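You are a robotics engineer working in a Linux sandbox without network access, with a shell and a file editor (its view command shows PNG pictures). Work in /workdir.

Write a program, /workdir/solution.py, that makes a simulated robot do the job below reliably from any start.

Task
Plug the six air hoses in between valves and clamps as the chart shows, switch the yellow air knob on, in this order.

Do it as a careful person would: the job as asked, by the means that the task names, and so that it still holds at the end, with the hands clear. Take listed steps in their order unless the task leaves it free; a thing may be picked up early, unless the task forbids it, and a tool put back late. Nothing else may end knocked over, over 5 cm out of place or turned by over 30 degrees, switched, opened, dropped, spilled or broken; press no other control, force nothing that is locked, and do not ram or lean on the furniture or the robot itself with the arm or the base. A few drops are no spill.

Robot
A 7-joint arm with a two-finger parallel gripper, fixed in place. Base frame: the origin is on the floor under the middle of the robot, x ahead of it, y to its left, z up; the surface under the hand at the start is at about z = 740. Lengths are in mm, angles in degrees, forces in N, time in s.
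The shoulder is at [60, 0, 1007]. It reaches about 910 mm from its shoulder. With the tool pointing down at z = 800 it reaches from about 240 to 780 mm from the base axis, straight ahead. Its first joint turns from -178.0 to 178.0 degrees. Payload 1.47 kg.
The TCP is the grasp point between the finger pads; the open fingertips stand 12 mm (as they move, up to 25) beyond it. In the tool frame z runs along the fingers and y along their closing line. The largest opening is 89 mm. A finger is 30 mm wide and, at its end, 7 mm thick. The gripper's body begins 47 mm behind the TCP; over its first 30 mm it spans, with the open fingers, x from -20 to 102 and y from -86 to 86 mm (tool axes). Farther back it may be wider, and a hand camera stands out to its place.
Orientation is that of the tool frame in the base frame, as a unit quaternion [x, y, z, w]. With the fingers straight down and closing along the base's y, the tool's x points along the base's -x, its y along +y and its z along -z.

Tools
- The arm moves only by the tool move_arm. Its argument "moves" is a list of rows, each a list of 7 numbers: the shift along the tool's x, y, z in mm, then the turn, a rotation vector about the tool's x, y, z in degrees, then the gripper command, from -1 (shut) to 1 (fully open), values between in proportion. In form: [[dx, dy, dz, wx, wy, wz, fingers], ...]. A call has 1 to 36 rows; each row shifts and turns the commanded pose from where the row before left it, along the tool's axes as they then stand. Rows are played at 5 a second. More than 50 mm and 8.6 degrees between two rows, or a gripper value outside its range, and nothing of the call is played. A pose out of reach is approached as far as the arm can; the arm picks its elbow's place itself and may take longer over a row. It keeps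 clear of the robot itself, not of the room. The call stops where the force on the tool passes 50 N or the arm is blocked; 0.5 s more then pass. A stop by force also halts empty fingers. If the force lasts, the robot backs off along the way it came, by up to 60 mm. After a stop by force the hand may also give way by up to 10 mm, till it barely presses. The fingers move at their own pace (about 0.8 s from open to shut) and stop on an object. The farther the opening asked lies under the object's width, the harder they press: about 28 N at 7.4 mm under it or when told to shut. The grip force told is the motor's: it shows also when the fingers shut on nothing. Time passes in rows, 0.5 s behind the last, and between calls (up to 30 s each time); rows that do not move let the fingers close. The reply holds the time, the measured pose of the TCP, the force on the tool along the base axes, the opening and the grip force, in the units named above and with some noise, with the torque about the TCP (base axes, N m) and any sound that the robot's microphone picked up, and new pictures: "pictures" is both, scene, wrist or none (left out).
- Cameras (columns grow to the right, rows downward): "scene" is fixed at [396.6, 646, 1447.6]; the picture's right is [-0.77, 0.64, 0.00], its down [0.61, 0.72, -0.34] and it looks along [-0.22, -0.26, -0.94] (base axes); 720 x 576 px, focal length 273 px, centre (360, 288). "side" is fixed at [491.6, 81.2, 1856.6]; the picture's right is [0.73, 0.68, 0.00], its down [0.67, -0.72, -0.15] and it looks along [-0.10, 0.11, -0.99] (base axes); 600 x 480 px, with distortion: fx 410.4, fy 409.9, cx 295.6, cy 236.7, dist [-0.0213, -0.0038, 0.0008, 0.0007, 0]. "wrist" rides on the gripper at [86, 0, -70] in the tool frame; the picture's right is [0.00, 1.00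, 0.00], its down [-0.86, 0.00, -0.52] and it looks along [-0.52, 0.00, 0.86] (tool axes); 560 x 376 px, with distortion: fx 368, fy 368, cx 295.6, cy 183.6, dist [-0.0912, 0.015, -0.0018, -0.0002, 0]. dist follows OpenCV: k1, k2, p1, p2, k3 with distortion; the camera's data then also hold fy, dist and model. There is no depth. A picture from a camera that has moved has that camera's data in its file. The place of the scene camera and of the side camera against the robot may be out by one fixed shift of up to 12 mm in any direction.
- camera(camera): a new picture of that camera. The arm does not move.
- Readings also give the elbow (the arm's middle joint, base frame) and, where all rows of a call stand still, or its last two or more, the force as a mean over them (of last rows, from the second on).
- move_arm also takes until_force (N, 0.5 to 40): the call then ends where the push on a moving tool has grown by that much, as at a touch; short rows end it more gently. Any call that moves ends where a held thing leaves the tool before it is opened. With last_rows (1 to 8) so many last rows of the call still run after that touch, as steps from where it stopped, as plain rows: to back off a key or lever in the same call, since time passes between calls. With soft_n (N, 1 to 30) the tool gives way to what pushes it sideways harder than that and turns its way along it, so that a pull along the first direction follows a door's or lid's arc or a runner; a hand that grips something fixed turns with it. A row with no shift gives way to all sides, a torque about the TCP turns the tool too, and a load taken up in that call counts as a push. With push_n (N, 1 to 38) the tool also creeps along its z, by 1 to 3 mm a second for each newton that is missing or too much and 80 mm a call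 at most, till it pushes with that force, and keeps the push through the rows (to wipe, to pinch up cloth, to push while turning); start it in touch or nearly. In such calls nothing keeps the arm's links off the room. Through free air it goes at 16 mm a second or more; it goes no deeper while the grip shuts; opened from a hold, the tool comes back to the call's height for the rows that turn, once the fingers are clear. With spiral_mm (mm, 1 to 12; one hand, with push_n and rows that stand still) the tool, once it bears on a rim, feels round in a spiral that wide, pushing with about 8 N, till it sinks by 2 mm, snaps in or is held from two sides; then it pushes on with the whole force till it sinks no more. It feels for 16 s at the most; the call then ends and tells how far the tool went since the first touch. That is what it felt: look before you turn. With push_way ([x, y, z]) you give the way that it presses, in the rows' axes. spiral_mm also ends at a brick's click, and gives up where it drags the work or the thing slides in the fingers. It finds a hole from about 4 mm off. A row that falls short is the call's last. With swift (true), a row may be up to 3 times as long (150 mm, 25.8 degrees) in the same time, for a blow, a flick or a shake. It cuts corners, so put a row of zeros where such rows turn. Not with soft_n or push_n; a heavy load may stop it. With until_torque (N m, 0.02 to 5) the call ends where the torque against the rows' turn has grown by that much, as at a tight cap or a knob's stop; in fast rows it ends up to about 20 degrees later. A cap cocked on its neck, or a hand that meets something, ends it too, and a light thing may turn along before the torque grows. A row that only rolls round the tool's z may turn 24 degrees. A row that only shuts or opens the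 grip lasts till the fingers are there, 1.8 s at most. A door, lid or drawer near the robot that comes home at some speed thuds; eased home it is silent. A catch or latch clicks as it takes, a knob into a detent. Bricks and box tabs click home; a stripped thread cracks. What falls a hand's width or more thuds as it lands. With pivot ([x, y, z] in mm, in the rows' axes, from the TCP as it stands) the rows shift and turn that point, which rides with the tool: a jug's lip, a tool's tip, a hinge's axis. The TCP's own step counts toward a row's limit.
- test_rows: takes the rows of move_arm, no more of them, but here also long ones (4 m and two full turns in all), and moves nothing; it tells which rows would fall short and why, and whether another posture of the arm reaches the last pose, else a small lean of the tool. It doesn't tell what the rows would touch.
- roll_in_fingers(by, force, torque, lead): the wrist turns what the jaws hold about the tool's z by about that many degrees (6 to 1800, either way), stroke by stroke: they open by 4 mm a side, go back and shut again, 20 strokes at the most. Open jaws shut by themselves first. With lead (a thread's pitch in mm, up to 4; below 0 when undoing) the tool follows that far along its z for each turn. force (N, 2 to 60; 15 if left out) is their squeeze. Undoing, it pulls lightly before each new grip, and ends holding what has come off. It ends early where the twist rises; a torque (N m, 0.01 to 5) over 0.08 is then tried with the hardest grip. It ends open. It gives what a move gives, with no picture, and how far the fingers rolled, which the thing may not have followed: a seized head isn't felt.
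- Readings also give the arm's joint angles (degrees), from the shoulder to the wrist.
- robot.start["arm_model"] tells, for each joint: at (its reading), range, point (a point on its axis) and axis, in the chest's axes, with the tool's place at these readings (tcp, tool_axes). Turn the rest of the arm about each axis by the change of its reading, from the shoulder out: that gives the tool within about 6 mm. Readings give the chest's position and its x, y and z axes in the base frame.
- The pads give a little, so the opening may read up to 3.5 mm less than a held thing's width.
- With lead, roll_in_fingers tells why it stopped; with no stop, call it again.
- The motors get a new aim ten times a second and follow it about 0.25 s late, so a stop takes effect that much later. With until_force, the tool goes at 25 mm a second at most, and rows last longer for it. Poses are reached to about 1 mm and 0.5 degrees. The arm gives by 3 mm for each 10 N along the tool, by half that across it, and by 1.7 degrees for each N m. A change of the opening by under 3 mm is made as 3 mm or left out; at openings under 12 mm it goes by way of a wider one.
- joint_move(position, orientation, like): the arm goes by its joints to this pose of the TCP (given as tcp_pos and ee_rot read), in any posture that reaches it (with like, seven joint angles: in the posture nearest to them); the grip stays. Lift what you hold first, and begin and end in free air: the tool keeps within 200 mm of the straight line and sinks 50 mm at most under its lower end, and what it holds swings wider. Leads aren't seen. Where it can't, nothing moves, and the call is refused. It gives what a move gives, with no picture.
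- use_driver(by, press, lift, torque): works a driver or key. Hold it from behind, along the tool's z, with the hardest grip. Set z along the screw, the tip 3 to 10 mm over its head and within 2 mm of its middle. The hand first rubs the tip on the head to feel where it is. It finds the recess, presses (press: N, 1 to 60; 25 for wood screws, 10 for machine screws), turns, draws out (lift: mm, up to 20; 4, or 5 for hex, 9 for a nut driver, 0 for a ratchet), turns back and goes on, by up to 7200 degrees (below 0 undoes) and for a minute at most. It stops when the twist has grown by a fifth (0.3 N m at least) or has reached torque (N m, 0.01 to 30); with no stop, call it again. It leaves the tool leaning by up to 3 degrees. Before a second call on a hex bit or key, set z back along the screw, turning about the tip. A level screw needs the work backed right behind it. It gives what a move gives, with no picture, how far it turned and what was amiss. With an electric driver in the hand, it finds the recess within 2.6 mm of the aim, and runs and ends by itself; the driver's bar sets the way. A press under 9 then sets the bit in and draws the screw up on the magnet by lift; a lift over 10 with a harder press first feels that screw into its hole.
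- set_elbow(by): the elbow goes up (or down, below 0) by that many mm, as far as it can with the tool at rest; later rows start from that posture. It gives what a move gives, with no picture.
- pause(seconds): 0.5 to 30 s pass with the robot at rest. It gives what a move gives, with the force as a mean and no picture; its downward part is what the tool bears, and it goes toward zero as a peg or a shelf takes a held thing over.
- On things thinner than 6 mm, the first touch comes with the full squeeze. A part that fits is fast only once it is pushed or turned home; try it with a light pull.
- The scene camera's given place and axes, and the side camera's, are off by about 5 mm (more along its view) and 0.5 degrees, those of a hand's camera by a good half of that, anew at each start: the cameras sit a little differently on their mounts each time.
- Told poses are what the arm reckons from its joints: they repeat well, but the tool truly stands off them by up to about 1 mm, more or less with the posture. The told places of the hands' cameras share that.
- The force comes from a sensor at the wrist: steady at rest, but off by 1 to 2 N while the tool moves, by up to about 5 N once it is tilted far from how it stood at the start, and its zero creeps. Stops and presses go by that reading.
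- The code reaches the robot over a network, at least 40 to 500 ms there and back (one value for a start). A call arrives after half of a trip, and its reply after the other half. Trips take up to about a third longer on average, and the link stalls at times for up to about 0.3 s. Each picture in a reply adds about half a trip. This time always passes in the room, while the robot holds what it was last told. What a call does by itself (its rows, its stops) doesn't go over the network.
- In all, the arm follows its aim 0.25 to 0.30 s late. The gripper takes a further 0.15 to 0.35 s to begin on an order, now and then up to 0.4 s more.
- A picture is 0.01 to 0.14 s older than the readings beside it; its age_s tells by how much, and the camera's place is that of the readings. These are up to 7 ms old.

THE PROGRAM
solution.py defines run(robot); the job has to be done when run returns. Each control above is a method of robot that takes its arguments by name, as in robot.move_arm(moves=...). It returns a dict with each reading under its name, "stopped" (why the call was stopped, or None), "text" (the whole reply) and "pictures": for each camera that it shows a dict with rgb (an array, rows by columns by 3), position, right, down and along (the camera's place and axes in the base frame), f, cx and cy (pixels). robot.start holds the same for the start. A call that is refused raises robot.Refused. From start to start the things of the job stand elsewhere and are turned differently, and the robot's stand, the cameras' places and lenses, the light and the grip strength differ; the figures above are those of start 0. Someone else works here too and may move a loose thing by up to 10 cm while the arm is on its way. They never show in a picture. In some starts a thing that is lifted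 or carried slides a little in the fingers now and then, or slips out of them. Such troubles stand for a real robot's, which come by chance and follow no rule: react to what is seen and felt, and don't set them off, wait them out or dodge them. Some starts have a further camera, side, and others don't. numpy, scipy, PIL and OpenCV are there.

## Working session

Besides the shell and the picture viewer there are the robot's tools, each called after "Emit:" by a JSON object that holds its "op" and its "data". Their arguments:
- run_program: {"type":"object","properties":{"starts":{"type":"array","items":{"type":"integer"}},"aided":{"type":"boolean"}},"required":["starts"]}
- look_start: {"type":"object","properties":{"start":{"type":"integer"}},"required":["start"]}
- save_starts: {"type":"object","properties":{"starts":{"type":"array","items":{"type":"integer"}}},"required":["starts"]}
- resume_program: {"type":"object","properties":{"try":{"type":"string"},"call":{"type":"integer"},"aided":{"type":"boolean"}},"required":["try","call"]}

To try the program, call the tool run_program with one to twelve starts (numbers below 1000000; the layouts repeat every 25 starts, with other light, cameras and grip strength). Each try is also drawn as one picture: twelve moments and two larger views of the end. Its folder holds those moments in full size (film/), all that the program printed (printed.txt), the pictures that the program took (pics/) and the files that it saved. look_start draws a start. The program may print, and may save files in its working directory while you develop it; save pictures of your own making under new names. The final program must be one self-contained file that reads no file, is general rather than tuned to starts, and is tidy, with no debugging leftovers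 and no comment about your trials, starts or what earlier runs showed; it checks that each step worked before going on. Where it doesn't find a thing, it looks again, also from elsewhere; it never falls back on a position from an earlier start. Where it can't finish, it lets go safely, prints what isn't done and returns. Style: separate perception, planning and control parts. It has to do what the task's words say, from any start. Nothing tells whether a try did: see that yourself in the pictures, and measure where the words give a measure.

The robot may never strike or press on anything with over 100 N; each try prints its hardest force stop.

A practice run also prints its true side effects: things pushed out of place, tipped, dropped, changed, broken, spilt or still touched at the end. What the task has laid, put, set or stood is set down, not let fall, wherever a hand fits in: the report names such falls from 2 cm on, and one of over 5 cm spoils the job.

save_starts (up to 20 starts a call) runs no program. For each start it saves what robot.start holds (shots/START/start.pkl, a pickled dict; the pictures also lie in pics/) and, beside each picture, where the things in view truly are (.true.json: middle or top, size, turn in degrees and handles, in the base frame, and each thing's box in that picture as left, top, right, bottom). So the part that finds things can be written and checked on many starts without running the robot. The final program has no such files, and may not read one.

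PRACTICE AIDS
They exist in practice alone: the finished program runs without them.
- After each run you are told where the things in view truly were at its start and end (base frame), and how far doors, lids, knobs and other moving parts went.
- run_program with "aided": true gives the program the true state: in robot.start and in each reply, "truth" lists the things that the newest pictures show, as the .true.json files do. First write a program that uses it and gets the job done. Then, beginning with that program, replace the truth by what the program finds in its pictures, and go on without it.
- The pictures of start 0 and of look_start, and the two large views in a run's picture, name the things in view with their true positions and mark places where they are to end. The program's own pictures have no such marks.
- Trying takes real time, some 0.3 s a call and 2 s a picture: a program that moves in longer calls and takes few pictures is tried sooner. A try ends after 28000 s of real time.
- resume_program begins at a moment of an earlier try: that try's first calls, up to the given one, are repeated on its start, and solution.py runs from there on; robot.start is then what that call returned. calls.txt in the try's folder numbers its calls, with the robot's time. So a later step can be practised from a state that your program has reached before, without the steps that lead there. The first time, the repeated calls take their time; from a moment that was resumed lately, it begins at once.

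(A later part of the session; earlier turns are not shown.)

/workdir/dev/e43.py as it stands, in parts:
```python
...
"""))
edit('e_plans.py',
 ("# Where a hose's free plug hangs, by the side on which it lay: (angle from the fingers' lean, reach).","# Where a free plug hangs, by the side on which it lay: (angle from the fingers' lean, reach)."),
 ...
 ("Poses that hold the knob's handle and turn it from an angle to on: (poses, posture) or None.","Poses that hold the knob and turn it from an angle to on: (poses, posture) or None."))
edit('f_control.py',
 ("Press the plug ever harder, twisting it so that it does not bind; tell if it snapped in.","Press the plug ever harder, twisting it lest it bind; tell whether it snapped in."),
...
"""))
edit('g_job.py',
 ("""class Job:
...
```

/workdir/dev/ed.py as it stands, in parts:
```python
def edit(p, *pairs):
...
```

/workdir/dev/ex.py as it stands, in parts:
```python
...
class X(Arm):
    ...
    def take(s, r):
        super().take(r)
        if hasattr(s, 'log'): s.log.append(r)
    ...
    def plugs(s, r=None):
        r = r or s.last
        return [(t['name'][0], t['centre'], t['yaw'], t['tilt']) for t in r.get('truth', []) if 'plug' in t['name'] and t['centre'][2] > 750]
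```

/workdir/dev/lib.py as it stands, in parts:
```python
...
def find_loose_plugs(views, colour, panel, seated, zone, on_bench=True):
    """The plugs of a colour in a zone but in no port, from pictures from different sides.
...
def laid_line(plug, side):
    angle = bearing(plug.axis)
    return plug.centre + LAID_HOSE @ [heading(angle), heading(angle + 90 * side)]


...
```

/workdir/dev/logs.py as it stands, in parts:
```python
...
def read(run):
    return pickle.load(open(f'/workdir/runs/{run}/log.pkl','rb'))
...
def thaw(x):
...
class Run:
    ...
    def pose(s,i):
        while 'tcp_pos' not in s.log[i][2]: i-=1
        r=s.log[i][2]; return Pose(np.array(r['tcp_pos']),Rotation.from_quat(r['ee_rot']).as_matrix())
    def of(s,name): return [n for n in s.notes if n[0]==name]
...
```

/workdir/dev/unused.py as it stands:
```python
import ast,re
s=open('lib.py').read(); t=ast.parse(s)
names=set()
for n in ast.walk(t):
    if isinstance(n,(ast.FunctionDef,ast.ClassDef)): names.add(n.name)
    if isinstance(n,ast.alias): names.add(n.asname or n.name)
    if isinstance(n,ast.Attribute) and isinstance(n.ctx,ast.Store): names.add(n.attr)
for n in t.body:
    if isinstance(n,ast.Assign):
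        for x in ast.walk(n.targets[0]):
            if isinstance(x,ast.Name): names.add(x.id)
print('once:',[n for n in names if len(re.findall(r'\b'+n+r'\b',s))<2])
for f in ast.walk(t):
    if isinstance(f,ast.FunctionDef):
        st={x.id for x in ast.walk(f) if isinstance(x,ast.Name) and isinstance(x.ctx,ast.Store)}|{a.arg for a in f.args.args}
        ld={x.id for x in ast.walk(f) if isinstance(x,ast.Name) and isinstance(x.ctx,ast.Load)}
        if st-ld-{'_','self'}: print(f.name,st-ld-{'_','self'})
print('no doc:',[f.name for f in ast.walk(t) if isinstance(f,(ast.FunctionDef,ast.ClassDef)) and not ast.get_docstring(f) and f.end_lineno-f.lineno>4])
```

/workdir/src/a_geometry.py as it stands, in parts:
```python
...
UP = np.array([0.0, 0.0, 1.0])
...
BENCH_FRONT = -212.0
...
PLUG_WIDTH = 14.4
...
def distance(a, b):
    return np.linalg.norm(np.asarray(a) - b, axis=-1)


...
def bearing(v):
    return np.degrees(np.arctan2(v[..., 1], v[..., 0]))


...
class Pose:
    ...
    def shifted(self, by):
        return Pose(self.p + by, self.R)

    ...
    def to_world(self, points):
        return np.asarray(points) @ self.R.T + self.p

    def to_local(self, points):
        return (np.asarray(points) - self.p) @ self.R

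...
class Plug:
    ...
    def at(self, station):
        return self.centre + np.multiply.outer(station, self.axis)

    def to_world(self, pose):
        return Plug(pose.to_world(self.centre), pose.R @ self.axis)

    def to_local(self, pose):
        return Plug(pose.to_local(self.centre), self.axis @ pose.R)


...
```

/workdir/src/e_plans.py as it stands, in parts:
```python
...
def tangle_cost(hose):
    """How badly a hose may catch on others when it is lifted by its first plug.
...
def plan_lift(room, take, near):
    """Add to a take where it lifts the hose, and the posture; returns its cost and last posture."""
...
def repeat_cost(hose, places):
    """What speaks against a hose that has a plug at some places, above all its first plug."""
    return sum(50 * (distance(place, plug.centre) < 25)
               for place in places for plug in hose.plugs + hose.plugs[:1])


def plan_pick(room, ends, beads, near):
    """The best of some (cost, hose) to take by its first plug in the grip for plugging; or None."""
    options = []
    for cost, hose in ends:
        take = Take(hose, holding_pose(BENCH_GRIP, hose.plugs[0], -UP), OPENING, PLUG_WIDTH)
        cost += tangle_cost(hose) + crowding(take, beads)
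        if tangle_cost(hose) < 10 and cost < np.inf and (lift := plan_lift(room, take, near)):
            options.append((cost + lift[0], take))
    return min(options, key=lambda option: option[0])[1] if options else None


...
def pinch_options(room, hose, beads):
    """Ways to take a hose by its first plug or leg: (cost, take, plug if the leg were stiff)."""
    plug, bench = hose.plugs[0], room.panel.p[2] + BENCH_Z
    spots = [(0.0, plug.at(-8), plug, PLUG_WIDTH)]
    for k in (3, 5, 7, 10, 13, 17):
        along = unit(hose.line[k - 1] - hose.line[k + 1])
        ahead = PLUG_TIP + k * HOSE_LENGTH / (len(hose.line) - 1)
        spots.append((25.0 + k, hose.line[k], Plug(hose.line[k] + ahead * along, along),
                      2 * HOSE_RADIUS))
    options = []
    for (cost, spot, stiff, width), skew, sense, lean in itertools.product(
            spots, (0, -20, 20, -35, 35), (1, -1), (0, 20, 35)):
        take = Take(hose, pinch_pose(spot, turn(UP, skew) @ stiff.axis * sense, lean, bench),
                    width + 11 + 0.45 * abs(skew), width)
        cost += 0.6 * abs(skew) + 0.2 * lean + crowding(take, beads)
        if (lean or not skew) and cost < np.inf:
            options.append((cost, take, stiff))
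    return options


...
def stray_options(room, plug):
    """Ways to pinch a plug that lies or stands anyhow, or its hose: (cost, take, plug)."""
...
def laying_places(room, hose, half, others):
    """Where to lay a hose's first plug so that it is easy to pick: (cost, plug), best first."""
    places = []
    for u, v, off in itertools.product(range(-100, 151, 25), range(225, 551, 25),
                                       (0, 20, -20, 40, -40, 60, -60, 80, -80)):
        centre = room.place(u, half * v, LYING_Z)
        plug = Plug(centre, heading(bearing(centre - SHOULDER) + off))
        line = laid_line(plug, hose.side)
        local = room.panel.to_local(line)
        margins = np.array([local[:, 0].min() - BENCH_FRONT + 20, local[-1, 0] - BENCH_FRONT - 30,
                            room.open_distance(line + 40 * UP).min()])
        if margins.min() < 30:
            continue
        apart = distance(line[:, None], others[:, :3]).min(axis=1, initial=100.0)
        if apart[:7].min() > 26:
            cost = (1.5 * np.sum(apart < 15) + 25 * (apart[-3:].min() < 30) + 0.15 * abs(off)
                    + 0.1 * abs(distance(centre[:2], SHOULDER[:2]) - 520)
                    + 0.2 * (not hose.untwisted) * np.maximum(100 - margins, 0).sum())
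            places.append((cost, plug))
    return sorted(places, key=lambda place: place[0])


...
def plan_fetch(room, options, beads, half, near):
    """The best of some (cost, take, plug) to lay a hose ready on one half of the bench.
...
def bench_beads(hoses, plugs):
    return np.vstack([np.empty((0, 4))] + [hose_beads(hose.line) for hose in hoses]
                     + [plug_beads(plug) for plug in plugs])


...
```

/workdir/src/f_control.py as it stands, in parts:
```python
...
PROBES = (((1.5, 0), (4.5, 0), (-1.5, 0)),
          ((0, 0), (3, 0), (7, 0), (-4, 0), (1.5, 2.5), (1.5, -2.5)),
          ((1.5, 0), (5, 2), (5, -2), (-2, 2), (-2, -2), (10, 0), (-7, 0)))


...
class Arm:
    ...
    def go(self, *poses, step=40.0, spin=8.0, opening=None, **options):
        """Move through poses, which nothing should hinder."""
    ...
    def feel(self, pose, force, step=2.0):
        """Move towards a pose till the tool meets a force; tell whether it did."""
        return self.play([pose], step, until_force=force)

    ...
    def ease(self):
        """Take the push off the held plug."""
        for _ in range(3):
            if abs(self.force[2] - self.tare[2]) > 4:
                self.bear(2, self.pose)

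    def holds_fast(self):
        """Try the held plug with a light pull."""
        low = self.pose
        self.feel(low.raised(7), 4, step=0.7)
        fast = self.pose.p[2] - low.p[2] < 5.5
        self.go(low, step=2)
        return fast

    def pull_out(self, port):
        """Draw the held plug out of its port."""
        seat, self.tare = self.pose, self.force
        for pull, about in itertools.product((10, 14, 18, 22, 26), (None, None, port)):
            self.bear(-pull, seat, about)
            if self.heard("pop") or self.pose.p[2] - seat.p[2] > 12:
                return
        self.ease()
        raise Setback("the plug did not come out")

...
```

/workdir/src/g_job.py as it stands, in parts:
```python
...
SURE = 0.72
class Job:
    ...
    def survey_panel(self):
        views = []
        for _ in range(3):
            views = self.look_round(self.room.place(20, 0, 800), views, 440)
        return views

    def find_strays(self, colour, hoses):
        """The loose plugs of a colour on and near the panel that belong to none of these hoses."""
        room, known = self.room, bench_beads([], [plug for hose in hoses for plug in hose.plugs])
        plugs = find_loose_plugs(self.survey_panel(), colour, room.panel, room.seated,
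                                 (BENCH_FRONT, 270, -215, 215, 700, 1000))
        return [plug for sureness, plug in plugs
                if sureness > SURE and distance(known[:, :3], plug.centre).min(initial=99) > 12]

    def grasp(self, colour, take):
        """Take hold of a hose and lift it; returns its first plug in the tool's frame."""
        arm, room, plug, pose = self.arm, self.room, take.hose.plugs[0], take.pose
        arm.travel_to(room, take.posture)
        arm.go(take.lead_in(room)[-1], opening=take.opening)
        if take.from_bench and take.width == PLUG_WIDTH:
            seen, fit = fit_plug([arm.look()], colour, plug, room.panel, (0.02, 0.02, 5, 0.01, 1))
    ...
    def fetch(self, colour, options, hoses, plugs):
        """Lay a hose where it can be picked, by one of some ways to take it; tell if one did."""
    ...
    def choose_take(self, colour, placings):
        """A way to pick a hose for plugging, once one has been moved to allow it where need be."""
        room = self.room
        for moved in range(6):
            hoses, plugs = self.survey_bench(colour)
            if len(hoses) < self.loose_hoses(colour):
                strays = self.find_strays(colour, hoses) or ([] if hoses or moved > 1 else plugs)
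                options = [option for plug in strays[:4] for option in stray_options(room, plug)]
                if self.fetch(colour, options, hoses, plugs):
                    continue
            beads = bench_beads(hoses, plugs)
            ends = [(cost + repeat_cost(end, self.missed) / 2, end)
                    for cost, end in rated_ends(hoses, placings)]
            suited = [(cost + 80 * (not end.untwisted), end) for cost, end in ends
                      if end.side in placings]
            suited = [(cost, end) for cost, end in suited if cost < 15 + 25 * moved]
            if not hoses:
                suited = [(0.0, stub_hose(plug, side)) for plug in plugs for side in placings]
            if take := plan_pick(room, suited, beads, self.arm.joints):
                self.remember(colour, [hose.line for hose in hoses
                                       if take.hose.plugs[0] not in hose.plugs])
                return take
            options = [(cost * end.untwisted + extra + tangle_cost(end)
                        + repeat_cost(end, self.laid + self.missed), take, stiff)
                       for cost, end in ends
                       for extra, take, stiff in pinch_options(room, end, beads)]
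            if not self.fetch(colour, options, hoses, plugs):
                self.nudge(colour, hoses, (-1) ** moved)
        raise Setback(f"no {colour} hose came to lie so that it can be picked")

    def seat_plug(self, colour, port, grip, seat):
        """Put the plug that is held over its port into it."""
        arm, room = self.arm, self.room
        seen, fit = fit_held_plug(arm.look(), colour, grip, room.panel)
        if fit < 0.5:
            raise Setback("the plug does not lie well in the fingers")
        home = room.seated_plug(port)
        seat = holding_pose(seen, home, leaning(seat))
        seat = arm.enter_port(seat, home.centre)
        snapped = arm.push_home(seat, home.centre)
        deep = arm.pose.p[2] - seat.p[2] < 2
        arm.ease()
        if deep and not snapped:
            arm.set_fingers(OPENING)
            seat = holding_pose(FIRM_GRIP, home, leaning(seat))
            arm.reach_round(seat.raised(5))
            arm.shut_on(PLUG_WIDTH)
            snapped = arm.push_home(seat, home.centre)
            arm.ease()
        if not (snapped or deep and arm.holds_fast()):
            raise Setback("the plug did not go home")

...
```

View /workdir/tmp/a.png

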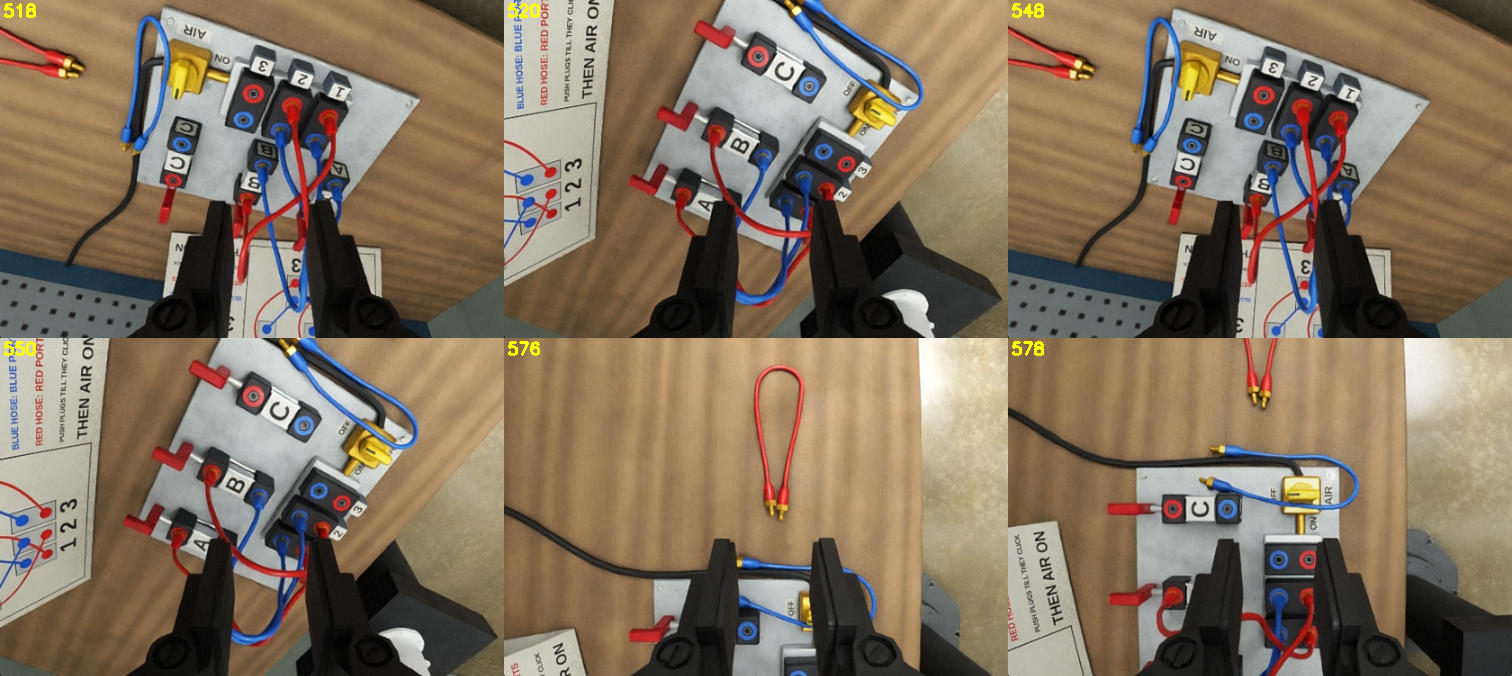

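```bash
cd /workdir/dev; python3 - <<'EOF'
from logs import *
r=Run('037_start45')
for i in range(379,408):
    n,kw,x=r.log[i]
    t=[(t['name'][5:9],r.P.to_local(np.array(t['centre'])).round().astype(int).tolist()) for t in x.get('truth',[]) if 'blue' in t['name'] and r.P.to_local(np.array(t['centre']))[1]>200]
    print(i,n[:4],r.P.to_local(r.pose(i).p).round(),x.get('finger_gap',''),t)
n=[n for n in r.of('plan_fetch') if n[1]==380][0]; print([r.P.to_local(p.p).round() for p in n[3][1]], bearing(n[3][1][-1].R[:,0]@r.P.R))
EOF
cat > t40.py <<'EOF'
# how laid hoses really lie: plug spacing and nearness to the edge
import sys,glob
from logs import *
for d in sorted(sum((glob.glob('/workdir/runs/%s'%p) for p in sys.argv[1:]),[])):
    run=d.split('/')[-1]; log,notes=read(run); notes=[(n,a,thaw(args),thaw(r),b) for n,a,args,r,b in notes if n in('fit_panel','plan_fetch','set_down','find_hoses')]
    P=[n for n in notes if n[0]=='fit_panel'][-1][3][0]; out=[]
    for n in notes:
        if n[0]=='plan_fetch' and n[3]:
            t,way,_=n[3]; laid=t.hose.plugs[0].to_local(t.pose).to_world(way[-1])
            fh=[f for f in notes if f[0]=='find_hoses' and f[1]>n[1]]
            fh=[f for f in fh if f[1]<fh[0][1]+8]
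            hs=[h for h in fh[-1][3][0]] if fh else []
            if not hs: out.append('?'); continue
            h=min(hs,key=lambda h:distance(h.line.mean(0),laid_line(laid,t.hose.side).mean(0)))
            off=min(distance(p.centre,laid.centre) for p in h.plugs)
            edge=min(P.to_local(h.line)[:,0].min(),*[P.to_local(p.centre)[0] for p in h.plugs])-BENCH_FRONT
            out.append('%s%s off%.0f gap%.0f edge%.0f%s'%('U' if t.hose.untwisted else 'X','p' if t.width>10 else 'l',off,distance(h.plugs[0].centre,h.plugs[1].centre),edge,'' if h.untwisted else ' X'))
    print(run[4:],' | '.join(out)); del log
EOF
python3 t40.py '037*' '034*'
```

```text
379 came [ 154.  293. 1104.]  [('air ', [151, 399, 747]), ('hose', [93, 303, 749]), ('hose', [129, 294, 751])]
380 join [ 79. 281. 895.] 28.1 [('air ', [151, 399, 747]), ('hose', [93, 303, 749]), ('hose', [129, 294, 751])]
381 move [ 80. 281. 827.] 25.2 [('air ', [151, 399, 747]), ('hose', [93, 303, 749]), ('hose', [129, 294, 751])]
382 came [ 80. 281. 827.]  [('air ', [151, 399, 747]), ('hose', [93, 303, 749]), ('hose', [129, 294, 751])]
383 move [ 96. 306. 783.] 25.2 [('air ', [151, 399, 747]), ('hose', [93, 303, 749]), ('hose', [129, 294, 751])]
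384 move [ 96. 306. 770.] 25.2 [('air ', [151, 399, 747]), ('hose', [93, 303, 749]), ('hose', [129, 294, 751])]
385 move [ 95. 306. 771.] 25.2 [('air ', [151, 399, 747]), ('hose', [93, 303, 749]), ('hose', [129, 294, 751])]
386 move [ 96. 305. 771.] 14.5 [('air ', [151, 398, 747]), ('hose', [94, 302, 750]), ('hose', [129, 293, 751])]
387 move [ 129.  359. 1101.] 14.5 [('air ', [197, 445, 962]), ('hose', [126, 356, 1079]), ('hose', [150, 455, 786])]
388 join [  33.  332. 1100.] 14.5 [('air ', [-26, 372, 957]), ('hose', [37, 330, 1079]), ('hose', [19, 278, 815])]
389 move [ 72. 376. 800.] 14.5 [('air ', [-83, 441, 757]), ('hose', [75, 374, 779]), ('hose', [-237, 355, 742])]
390 move [ 72. 378. 771.] 14.5 [('air ', [-84, 443, 747]), ('hose', [75, 375, 749]), ('hose', [-236, 355, 743])]
391 move [ 72. 378. 771.] 28.4 [('air ', [-89, 441, 746]), ('hose', [68, 374, 749]), ('hose', [-236, 354, 743])]
392 move [ 72. 377. 860.] 28.4 [('air ', [-110, 440, 746]), ('hose', [1, 336, 749]), ('hose', [-234, 351, 742])]
393 join [  -3.  267. 1104.] 28.4 [('air ', [-110, 440, 746]), ('hose', [1, 336, 749]), ('hose', [-234, 351, 742])]
394 came [  -3.  267. 1104.]  [('air ', [-110, 440, 746]), ('hose', [1, 336, 749]), ('hose', [-234, 351, 742])]
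395 join [-96. 406. 978.] 28.4 [('air ', [-110, 440, 746]), ('hose', [1, 336, 749]), ('hose', [-234, 351, 742])]
396 join [-200.  406.  843.] 28.4 [('air ', [-110, 440, 746]), ('hose', [1, 336, 749]), ('hose', [-234, 351, 742])]
397 move [-199.  405.  813.] 28.4 [('air ', [-110, 440, 746]), ('hose', [1, 336, 749]), ('hose', [-234, 351, 742])]
398 came [-199.  405.  813.]  [('air ', [-110, 440, 746]), ('hose', [1, 336, 749]), ('hose', [-234, 351, 742])]
399 move [-200.  405.  813.] 28.4 [('air ', [-110, 440, 746]), ('hose', [1, 336, 749]), ('hose', [-234, 351, 742])]
400 join [ -99.  411. 1006.] 28.4 [('air ', [-110, 440, 746]), ('hose', [1, 336, 749]), ('hose', [-234, 351, 742])]
401 join [   0.  237. 1104.] 28.4 [('air ', [-110, 440, 746]), ('hose', [1, 336, 749]), ('hose', [-234, 351, 742])]
402 came [   0.  237. 1104.]  [('air ', [-110, 440, 746]), ('hose', [1, 336, 749]), ('hose', [-234, 351, 742])]
403 join [ -90.  387. 1029.] 28.4 [('air ', [-110, 440, 746]), ('hose', [1, 336, 749]), ('hose', [-234, 351, 742])]
404 join [-191.  401.  842.] 28.4 [('air ', [-110, 440, 746]), ('hose', [1, 336, 749]), ('hose', [-234, 351, 742])]
405 move [-190.  401.  813.] 28.4 [('air ', [-110, 440, 746]), ('hose', [1, 336, 749]), ('hose', [-234, 351, 742])]
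406 came [-190.  401.  813.]  [('air ', [-110, 440, 746]), ('hose', [1, 336, 749]), ('hose', [-234, 351, 742])]
407 move [-216.  372.  782.] 28.4 [('air ', [-110, 440, 746]), ('hose', [1, 336, 749]), ('hose', [-234, 351, 742])]
[array([  34.,  331., 1100.]), array([ 34., 331., 840.]), array([ 72., 377., 800.]), array([ 72., 377., 770.])] 139.75029476349488
start17 Up off2 gap93 edge40 | Up off2 gap92 edge45 | Up off5 gap113 edge72 | Up off2 gap90 edge58 | Xl off1 gap59 edge108
start19 Up off1 gap101 edge22 | Xl off15 gap23 edge90 X | Ul off0 gap18 edge169 X | Xl off3 gap57 edge75 | Up off1 gap110 edge-11 | Up off32 gap238 edge4 | Ul off2 gap22 edge31 X | Xl off5 gap30 edge73
start25 Up off5 gap98 edge14 | Up off2 gap76 edge113 | Up off2 gap101 edge6 | Up off3 gap111 edge70
start26 Up off1 gap99 edge20 | Up off2 gap93 edge25 | Up off2 gap102 edge16 | Up off2 gap93 edge1
start31 Up off1 gap85 edge10 | Up off0 gap109 edge142 | Up off2 gap94 edge33 | Xl off22 gap18 edge26 X
start32 Up off2 gap102 edge1 | Xp off37 gap222 edge-15 | Up off1 gap116 edge-15 | Up off2 gap104 edge32
start34 Up off1 gap94 edge23 | Up off1 gap88 edge186 | Up off1 gap95 edge8 | Up off2 gap107 edge16 | Xp off8 gap39 edge106
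start35 Up off2 gap108 edge6 | Up off4 gap103 edge-46 | Up off2 gap106 edge9 | Up off1 gap108 edge48
start36 Up off1 gap106 edge15
start38 Up off2 gap88 edge113 | Up off4 gap79 edge99 | Ul off5 gap22 edge21 X | Ul off22 gap54 edge5 X | Xp off8 gap92 edge70 | Xl off3 gap42 edge58
start40 Up off2 gap93 edge163 | Up off4 gap102 edge109 | Up off1 gap82 edge139 | Up off14 gap98 edge107 | Xl off94 gap12 edge67 | Ul off11 gap20 edge0 X | Xl off2 gap71 edge80
start41 Up off1 gap105 edge-14 | Up off37 gap40 edge201 | Up off3 gap94 edge21 | Up off2 gap82 edge57 | Up off3 gap105 edge15
start42 Up off3 gap75 edge41 | Up off1 gap95 edge44 | Xp off6 gap146 edge4 | Up off2 gap99 edge1 | Ul off6 gap16 edge57 | Ul off8 gap58 edge70 X | Xp off3 gap71 edge80 X
start43 Up off1 gap91 edge-31 | Up off3 gap93 edge11 | Up off3 gap114 edge9
start44 Up off2 gap101 edge25 | Xl off1 gap22 edge62 X | Up off3 gap99 edge15 | Up off2 gap97 edge2 | Xl off5 gap24 edge29 X | Xl off59 gap18 edge75 | Ul off54 gap18 edge26 | Ul off57 gap19 edge26 | Ul off6 gap23 edge50 | Ul off15 gap12 edge73 X | Xl off40 gap95 edge47
start45 Up off96 gap54 edge11 | Up off3 gap99 edge-13 | Xl off78 gap20 edge119 X | Xl off3 gap26 edge237 X | Xl off7 gap57 edge222 | Xp off83 gap229 edge-16 | ? | ?
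start46 Up off2 gap127 edge29 | Up off2 gap102 edge17 | Up off3 gap101 edge11
start47 Up off1 gap104 edge-3
start48 Up off0 gap96 edge53 | Up off50 gap119 edge106 X | Xp off3 gap135 edge137 | Ul off1 gap35 edge25 | Up off1 gap107 edge-9
start49 Up off1 gap105 edge24 | Up off1 gap90 edge25 | Up off1 gap95 edge21
start52 Xp off169 gap28 edge196 | Ul off2 gap18 edge21 | Ul off7 gap23 edge23 X | Xl off2 gap20 edge103 X | Xl off4 gap50 edge67 | Up off4 gap99 edge-32 | Up off2 gap105 edge4 | Xp off6 gap67 edge73 | Up off2 gap101 edge15
start56 Up off7 gap106 edge243 | Up off71 gap133 edge99 X | Xl off4 gap45 edge116 | Ul off2 gap51 edge22 | Up off4 gap78 edge9 | Up off1 gap81 edge21 | Ul off31 gap121 edge23 | Ul off9 gap21 edge22 X | Xl off2 gap47 edge67 | Xp off2 gap137 edge68
```

```bash
cd /workdir/dev; cat > e44.py <<'EOF'
from ed import edit
edit('f_control.py',
 ("""          ((0, 0), (3, 0), (7, 0), (-4, 0), (1.5, 2.5), (1.5, -2.5)),
          ((1.5, 0), (5, 2), (5, -2), (-2, 2), (-2, -2), (10, 0), (-7, 0)))
""","""          ((0, 0), (3, 0), (7, 0), (-4, 0), (-7, 0), (1.5, 2.5), (1.5, -2.5)))
"""),
 (("    def holds_fast(self):","    def pull_out("),'''    def resists(self, way):
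        """Whether the held plug withstands a light pull this way."""
        start = self.pose
        self.feel(start.shifted(7 * way), 4, step=0.7)
        gone = (self.pose.p - start.p) @ way
        self.go(start, step=2)
        return gone < 5.5

'''))
edit('g_job.py',
 ("""        deep = arm.pose.p[2] - seat.p[2] < 2
        arm.ease()
        if deep and not snapped:
""","""        deep = arm.pose.p[2] - seat.p[2] < 2
        arm.ease()
        if deep and not snapped and arm.resists(seat.R[:, 1]):
"""),
 ("deep and arm.holds_fast()","deep and arm.resists(UP)"),
 ('''    def find_strays(self, colour, hoses):
        """The loose plugs of a colour on and near the panel that belong to none of these hoses."""
        room, known = self.room, bench_beads([], [plug for hose in hoses for plug in hose.plugs])
        plugs = find_loose_plugs(self.survey_panel(), colour, room.panel, room.seated,
                                 (BENCH_FRONT, 270, -215, 215, 700, 1000))
        return [plug for sureness, plug in plugs
                if sureness > SURE and distance(known[:, :3], plug.centre).min(initial=99) > 12]
''','''    def find_strays(self, colour, hoses):
        """The loose plugs of a colour on and near the panel that belong to none of these hoses."""
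        room, known = self.room, bench_beads([], [plug for hose in hoses for plug in hose.plugs])
        plugs = find_loose_plugs(self.survey_panel(), colour, room.panel, room.seated,
                                 (BENCH_FRONT, 270, -215, 215, 700, 1000))
        return [plug for sureness, plug in plugs
                if sureness > SURE and distance(known[:, :3], plug.centre).min(initial=99) > 12]

    def fetch_stray(self, colour, strays, hoses, plugs):
        """Lay a hose where it can be picked, by one of some plugs; tell if one did."""
        options = [(cost + repeat_cost(take.hose, self.missed) / 5, take, plug)
                   for stray in strays[:4] for cost, take, plug in stray_options(self.room, stray)]
        return self.fetch(colour, options, hoses, plugs)
'''),
 ("""                options = [option for plug in strays[:4] for option in stray_options(room, plug)]
                if self.fetch(colour, options, hoses, plugs):
""","""                if self.fetch_stray(colour, strays, hoses, plugs):
"""),
 ("""            if not self.fetch(colour, options, hoses, plugs):
                self.nudge""","""            if not (self.fetch(colour, options, hoses, plugs) or hoses and self.fetch_stray(
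                    colour, self.find_strays(colour, []), hoses, plugs)):
                self.nudge"""))
edit('e_plans.py',
 ("def plan_pick(room, ends, beads, near):",'''def overhangs(room, plug):
    """Whether a plug lies so far over the bench's edge that it may droop."""
    return room.panel.to_local(plug.centre)[0] < BENCH_FRONT + 6


def plan_pick(room, ends, beads, near):'''),
 ("""        if tangle_cost(hose) < 10 and cost < np.inf and (lift := plan_lift(room, take, near)):
""","""        if (tangle_cost(hose) < 10 and cost < np.inf and not overhangs(room, hose.plugs[0])
                and (lift := plan_lift(room, take, near))):
"""),
 ("    spots = [(0.0, plug.at(-8), plug, PLUG_WIDTH)]\n","    spots = [(50.0 * overhangs(room, plug), plug.at(-8), plug, PLUG_WIDTH)]\n"),
 ("""                    + 0.2 * (not hose.untwisted) * np.maximum(100 - margins, 0).sum())
""","""                    + 0.2 * np.maximum((70 if hose.untwisted else 110) - margins, 0).sum())
"""))
EOF
python3 e44.py; sed -i 's/holds_fast/resists/' tap.py; ./mk.sh tap.py; python3 - <<'EOF'
import time,glob
from logs import *
for run in ['037_start43','037_start47','037_start49','034_start35']:
    r=Run(run)
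    for n in r.of('plan_fetch')[:3]:
        room,options,beads,half,near=n[2]; t0=time.time()
        # identity of hoses is lost in the log; share by first plug
        seen={}
        for o in options: o[1].hose=seen.setdefault(tuple(o[1].hose.plugs[0].centre),o[1].hose)
        p=plan_fetch(room,options,beads,half,near)
        f=lambda p:(lambda l:(r.P.to_local(l.centre)[:2].round(),round(bearing(l.axis@r.P.R)),round(r.P.to_local(laid_line(l,p[0].hose.side))[:,0].min()-BENCH_FRONT)))(p[0].hose.plugs[0].to_local(p[0].pose).to_world(p[1][-1]))
        print(run,n[1],'old',f(n[3]),'new',f(p),'%.1fs'%(time.time()-t0))
    del r
EOF
```

```text
037_start43 149 old (array([ -75., -250.]), 39, 18) new (array([ -75., -250.]), 39, 18) 4.0s
037_start43 231 old (array([ -25., -250.]), -38, 12) new (array([   0., -300.]), -40, 38) 2.8s
037_start43 385 old (array([ -50., -325.]), 35, 36) new (array([ -50., -250.]), 40, 46) 1.0s
037_start47 302 old (array([-50., 275.]), -26, 16) new (array([-75., 250.]), -47, 35) 1.1s
037_start49 237 old (array([   0., -250.]), -28, 28) new (array([-100., -225.]), 49, 15) 2.1s
037_start49 325 old (array([-50., 225.]), -43, 51) new (array([-75., 225.]), -62, 70) 1.1s
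037_start49 443 old (array([ -75., -225.]), 50, 42) new (array([-100., -225.]), 49, 15) 1.2s
034_start35 82 old (array([-100.,  350.]), 52, 20) new (array([-75., 375.]), 52, 47) 1.2s
034_start35 237 old (array([-100., -250.]), 47, 10) new (array([   0., -275.]), -30, 29) 4.2s
034_start35 319 old (array([-50., 225.]), -42, 51) new (array([-75., 225.]), -62, 70) 1.1s
```

```bash
cd /workdir; ls; ls src dev; wc -l src/*.py; cd dev; cat mk.sh; python3 unused.py; awk 'length>100' ../src/*.py
```

```text
__pycache__
dev
pics
runs
shots
solution.py
src
src_030
src_034
start0
tmp
dev:
base.py
boxes.py
calib.py
coarse.pkl
coarse.py
ctx.py
e1.py
e2.py
e3.py
e4.py
e40.py
e41.py
e42.py
e43.py
e44.py
ed.py
ex.py
fake.py
feas.py
grid.py
grip.py
kin.py
kinl.py
lib.py
logs.py
m.py
mk.sh
mont.py
mont2.py
off0.pkl
p1.py
p2.py
p3.py
prof.py
rect.py
resume.py
show.py
stats.py
survey.py
t1.py
t10.py
t11.py
t12.py
t13.py
t14.py
t15.py
t16.py
t17.py
t18.py
t19.py
t2.py
t20.py
t21.py
t22.py
t23.py
t24.py
t25.py
t26.py
t27.py
t28.py
t29.py
t3.py
t30.py
t31.py
t32.py
t33.py
t34.py
t35.py
t36.py
t37.py
t38.py
t39.py
t4.py
t40.py
t5.py
t6.py
t7.py
t8.py
t9.py
tap.py
tri.py
unused.py
x1.py
x10.py
x11.py
x2.py
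x3.py
x4.py
x5.py
x6.py
x7.py
x8.py
x9.py

src:
a_geometry.py
b_views.py
c_things.py
d_postures.py
e_plans.py
f_control.py
g_job.py
   297 src/a_geometry.py
   194 src/b_views.py
   373 src/c_things.py
   343 src/d_postures.py
   528 src/e_plans.py
   240 src/f_control.py
   473 src/g_job.py
  2448 total
#!/bin/bash
# mk.sh extra...  -> solution.py from the parts in src plus extras from dev
cd /workdir/dev; cat ../src/[a-g]_*.py > lib.py; cat lib.py "$@" > /workdir/solution.py; python3 -m py_compile /workdir/solution.py
once: ['run']
no doc: ['run', '__init__', '__init__', '__init__', '__init__', 'read_knob', 'do']
```

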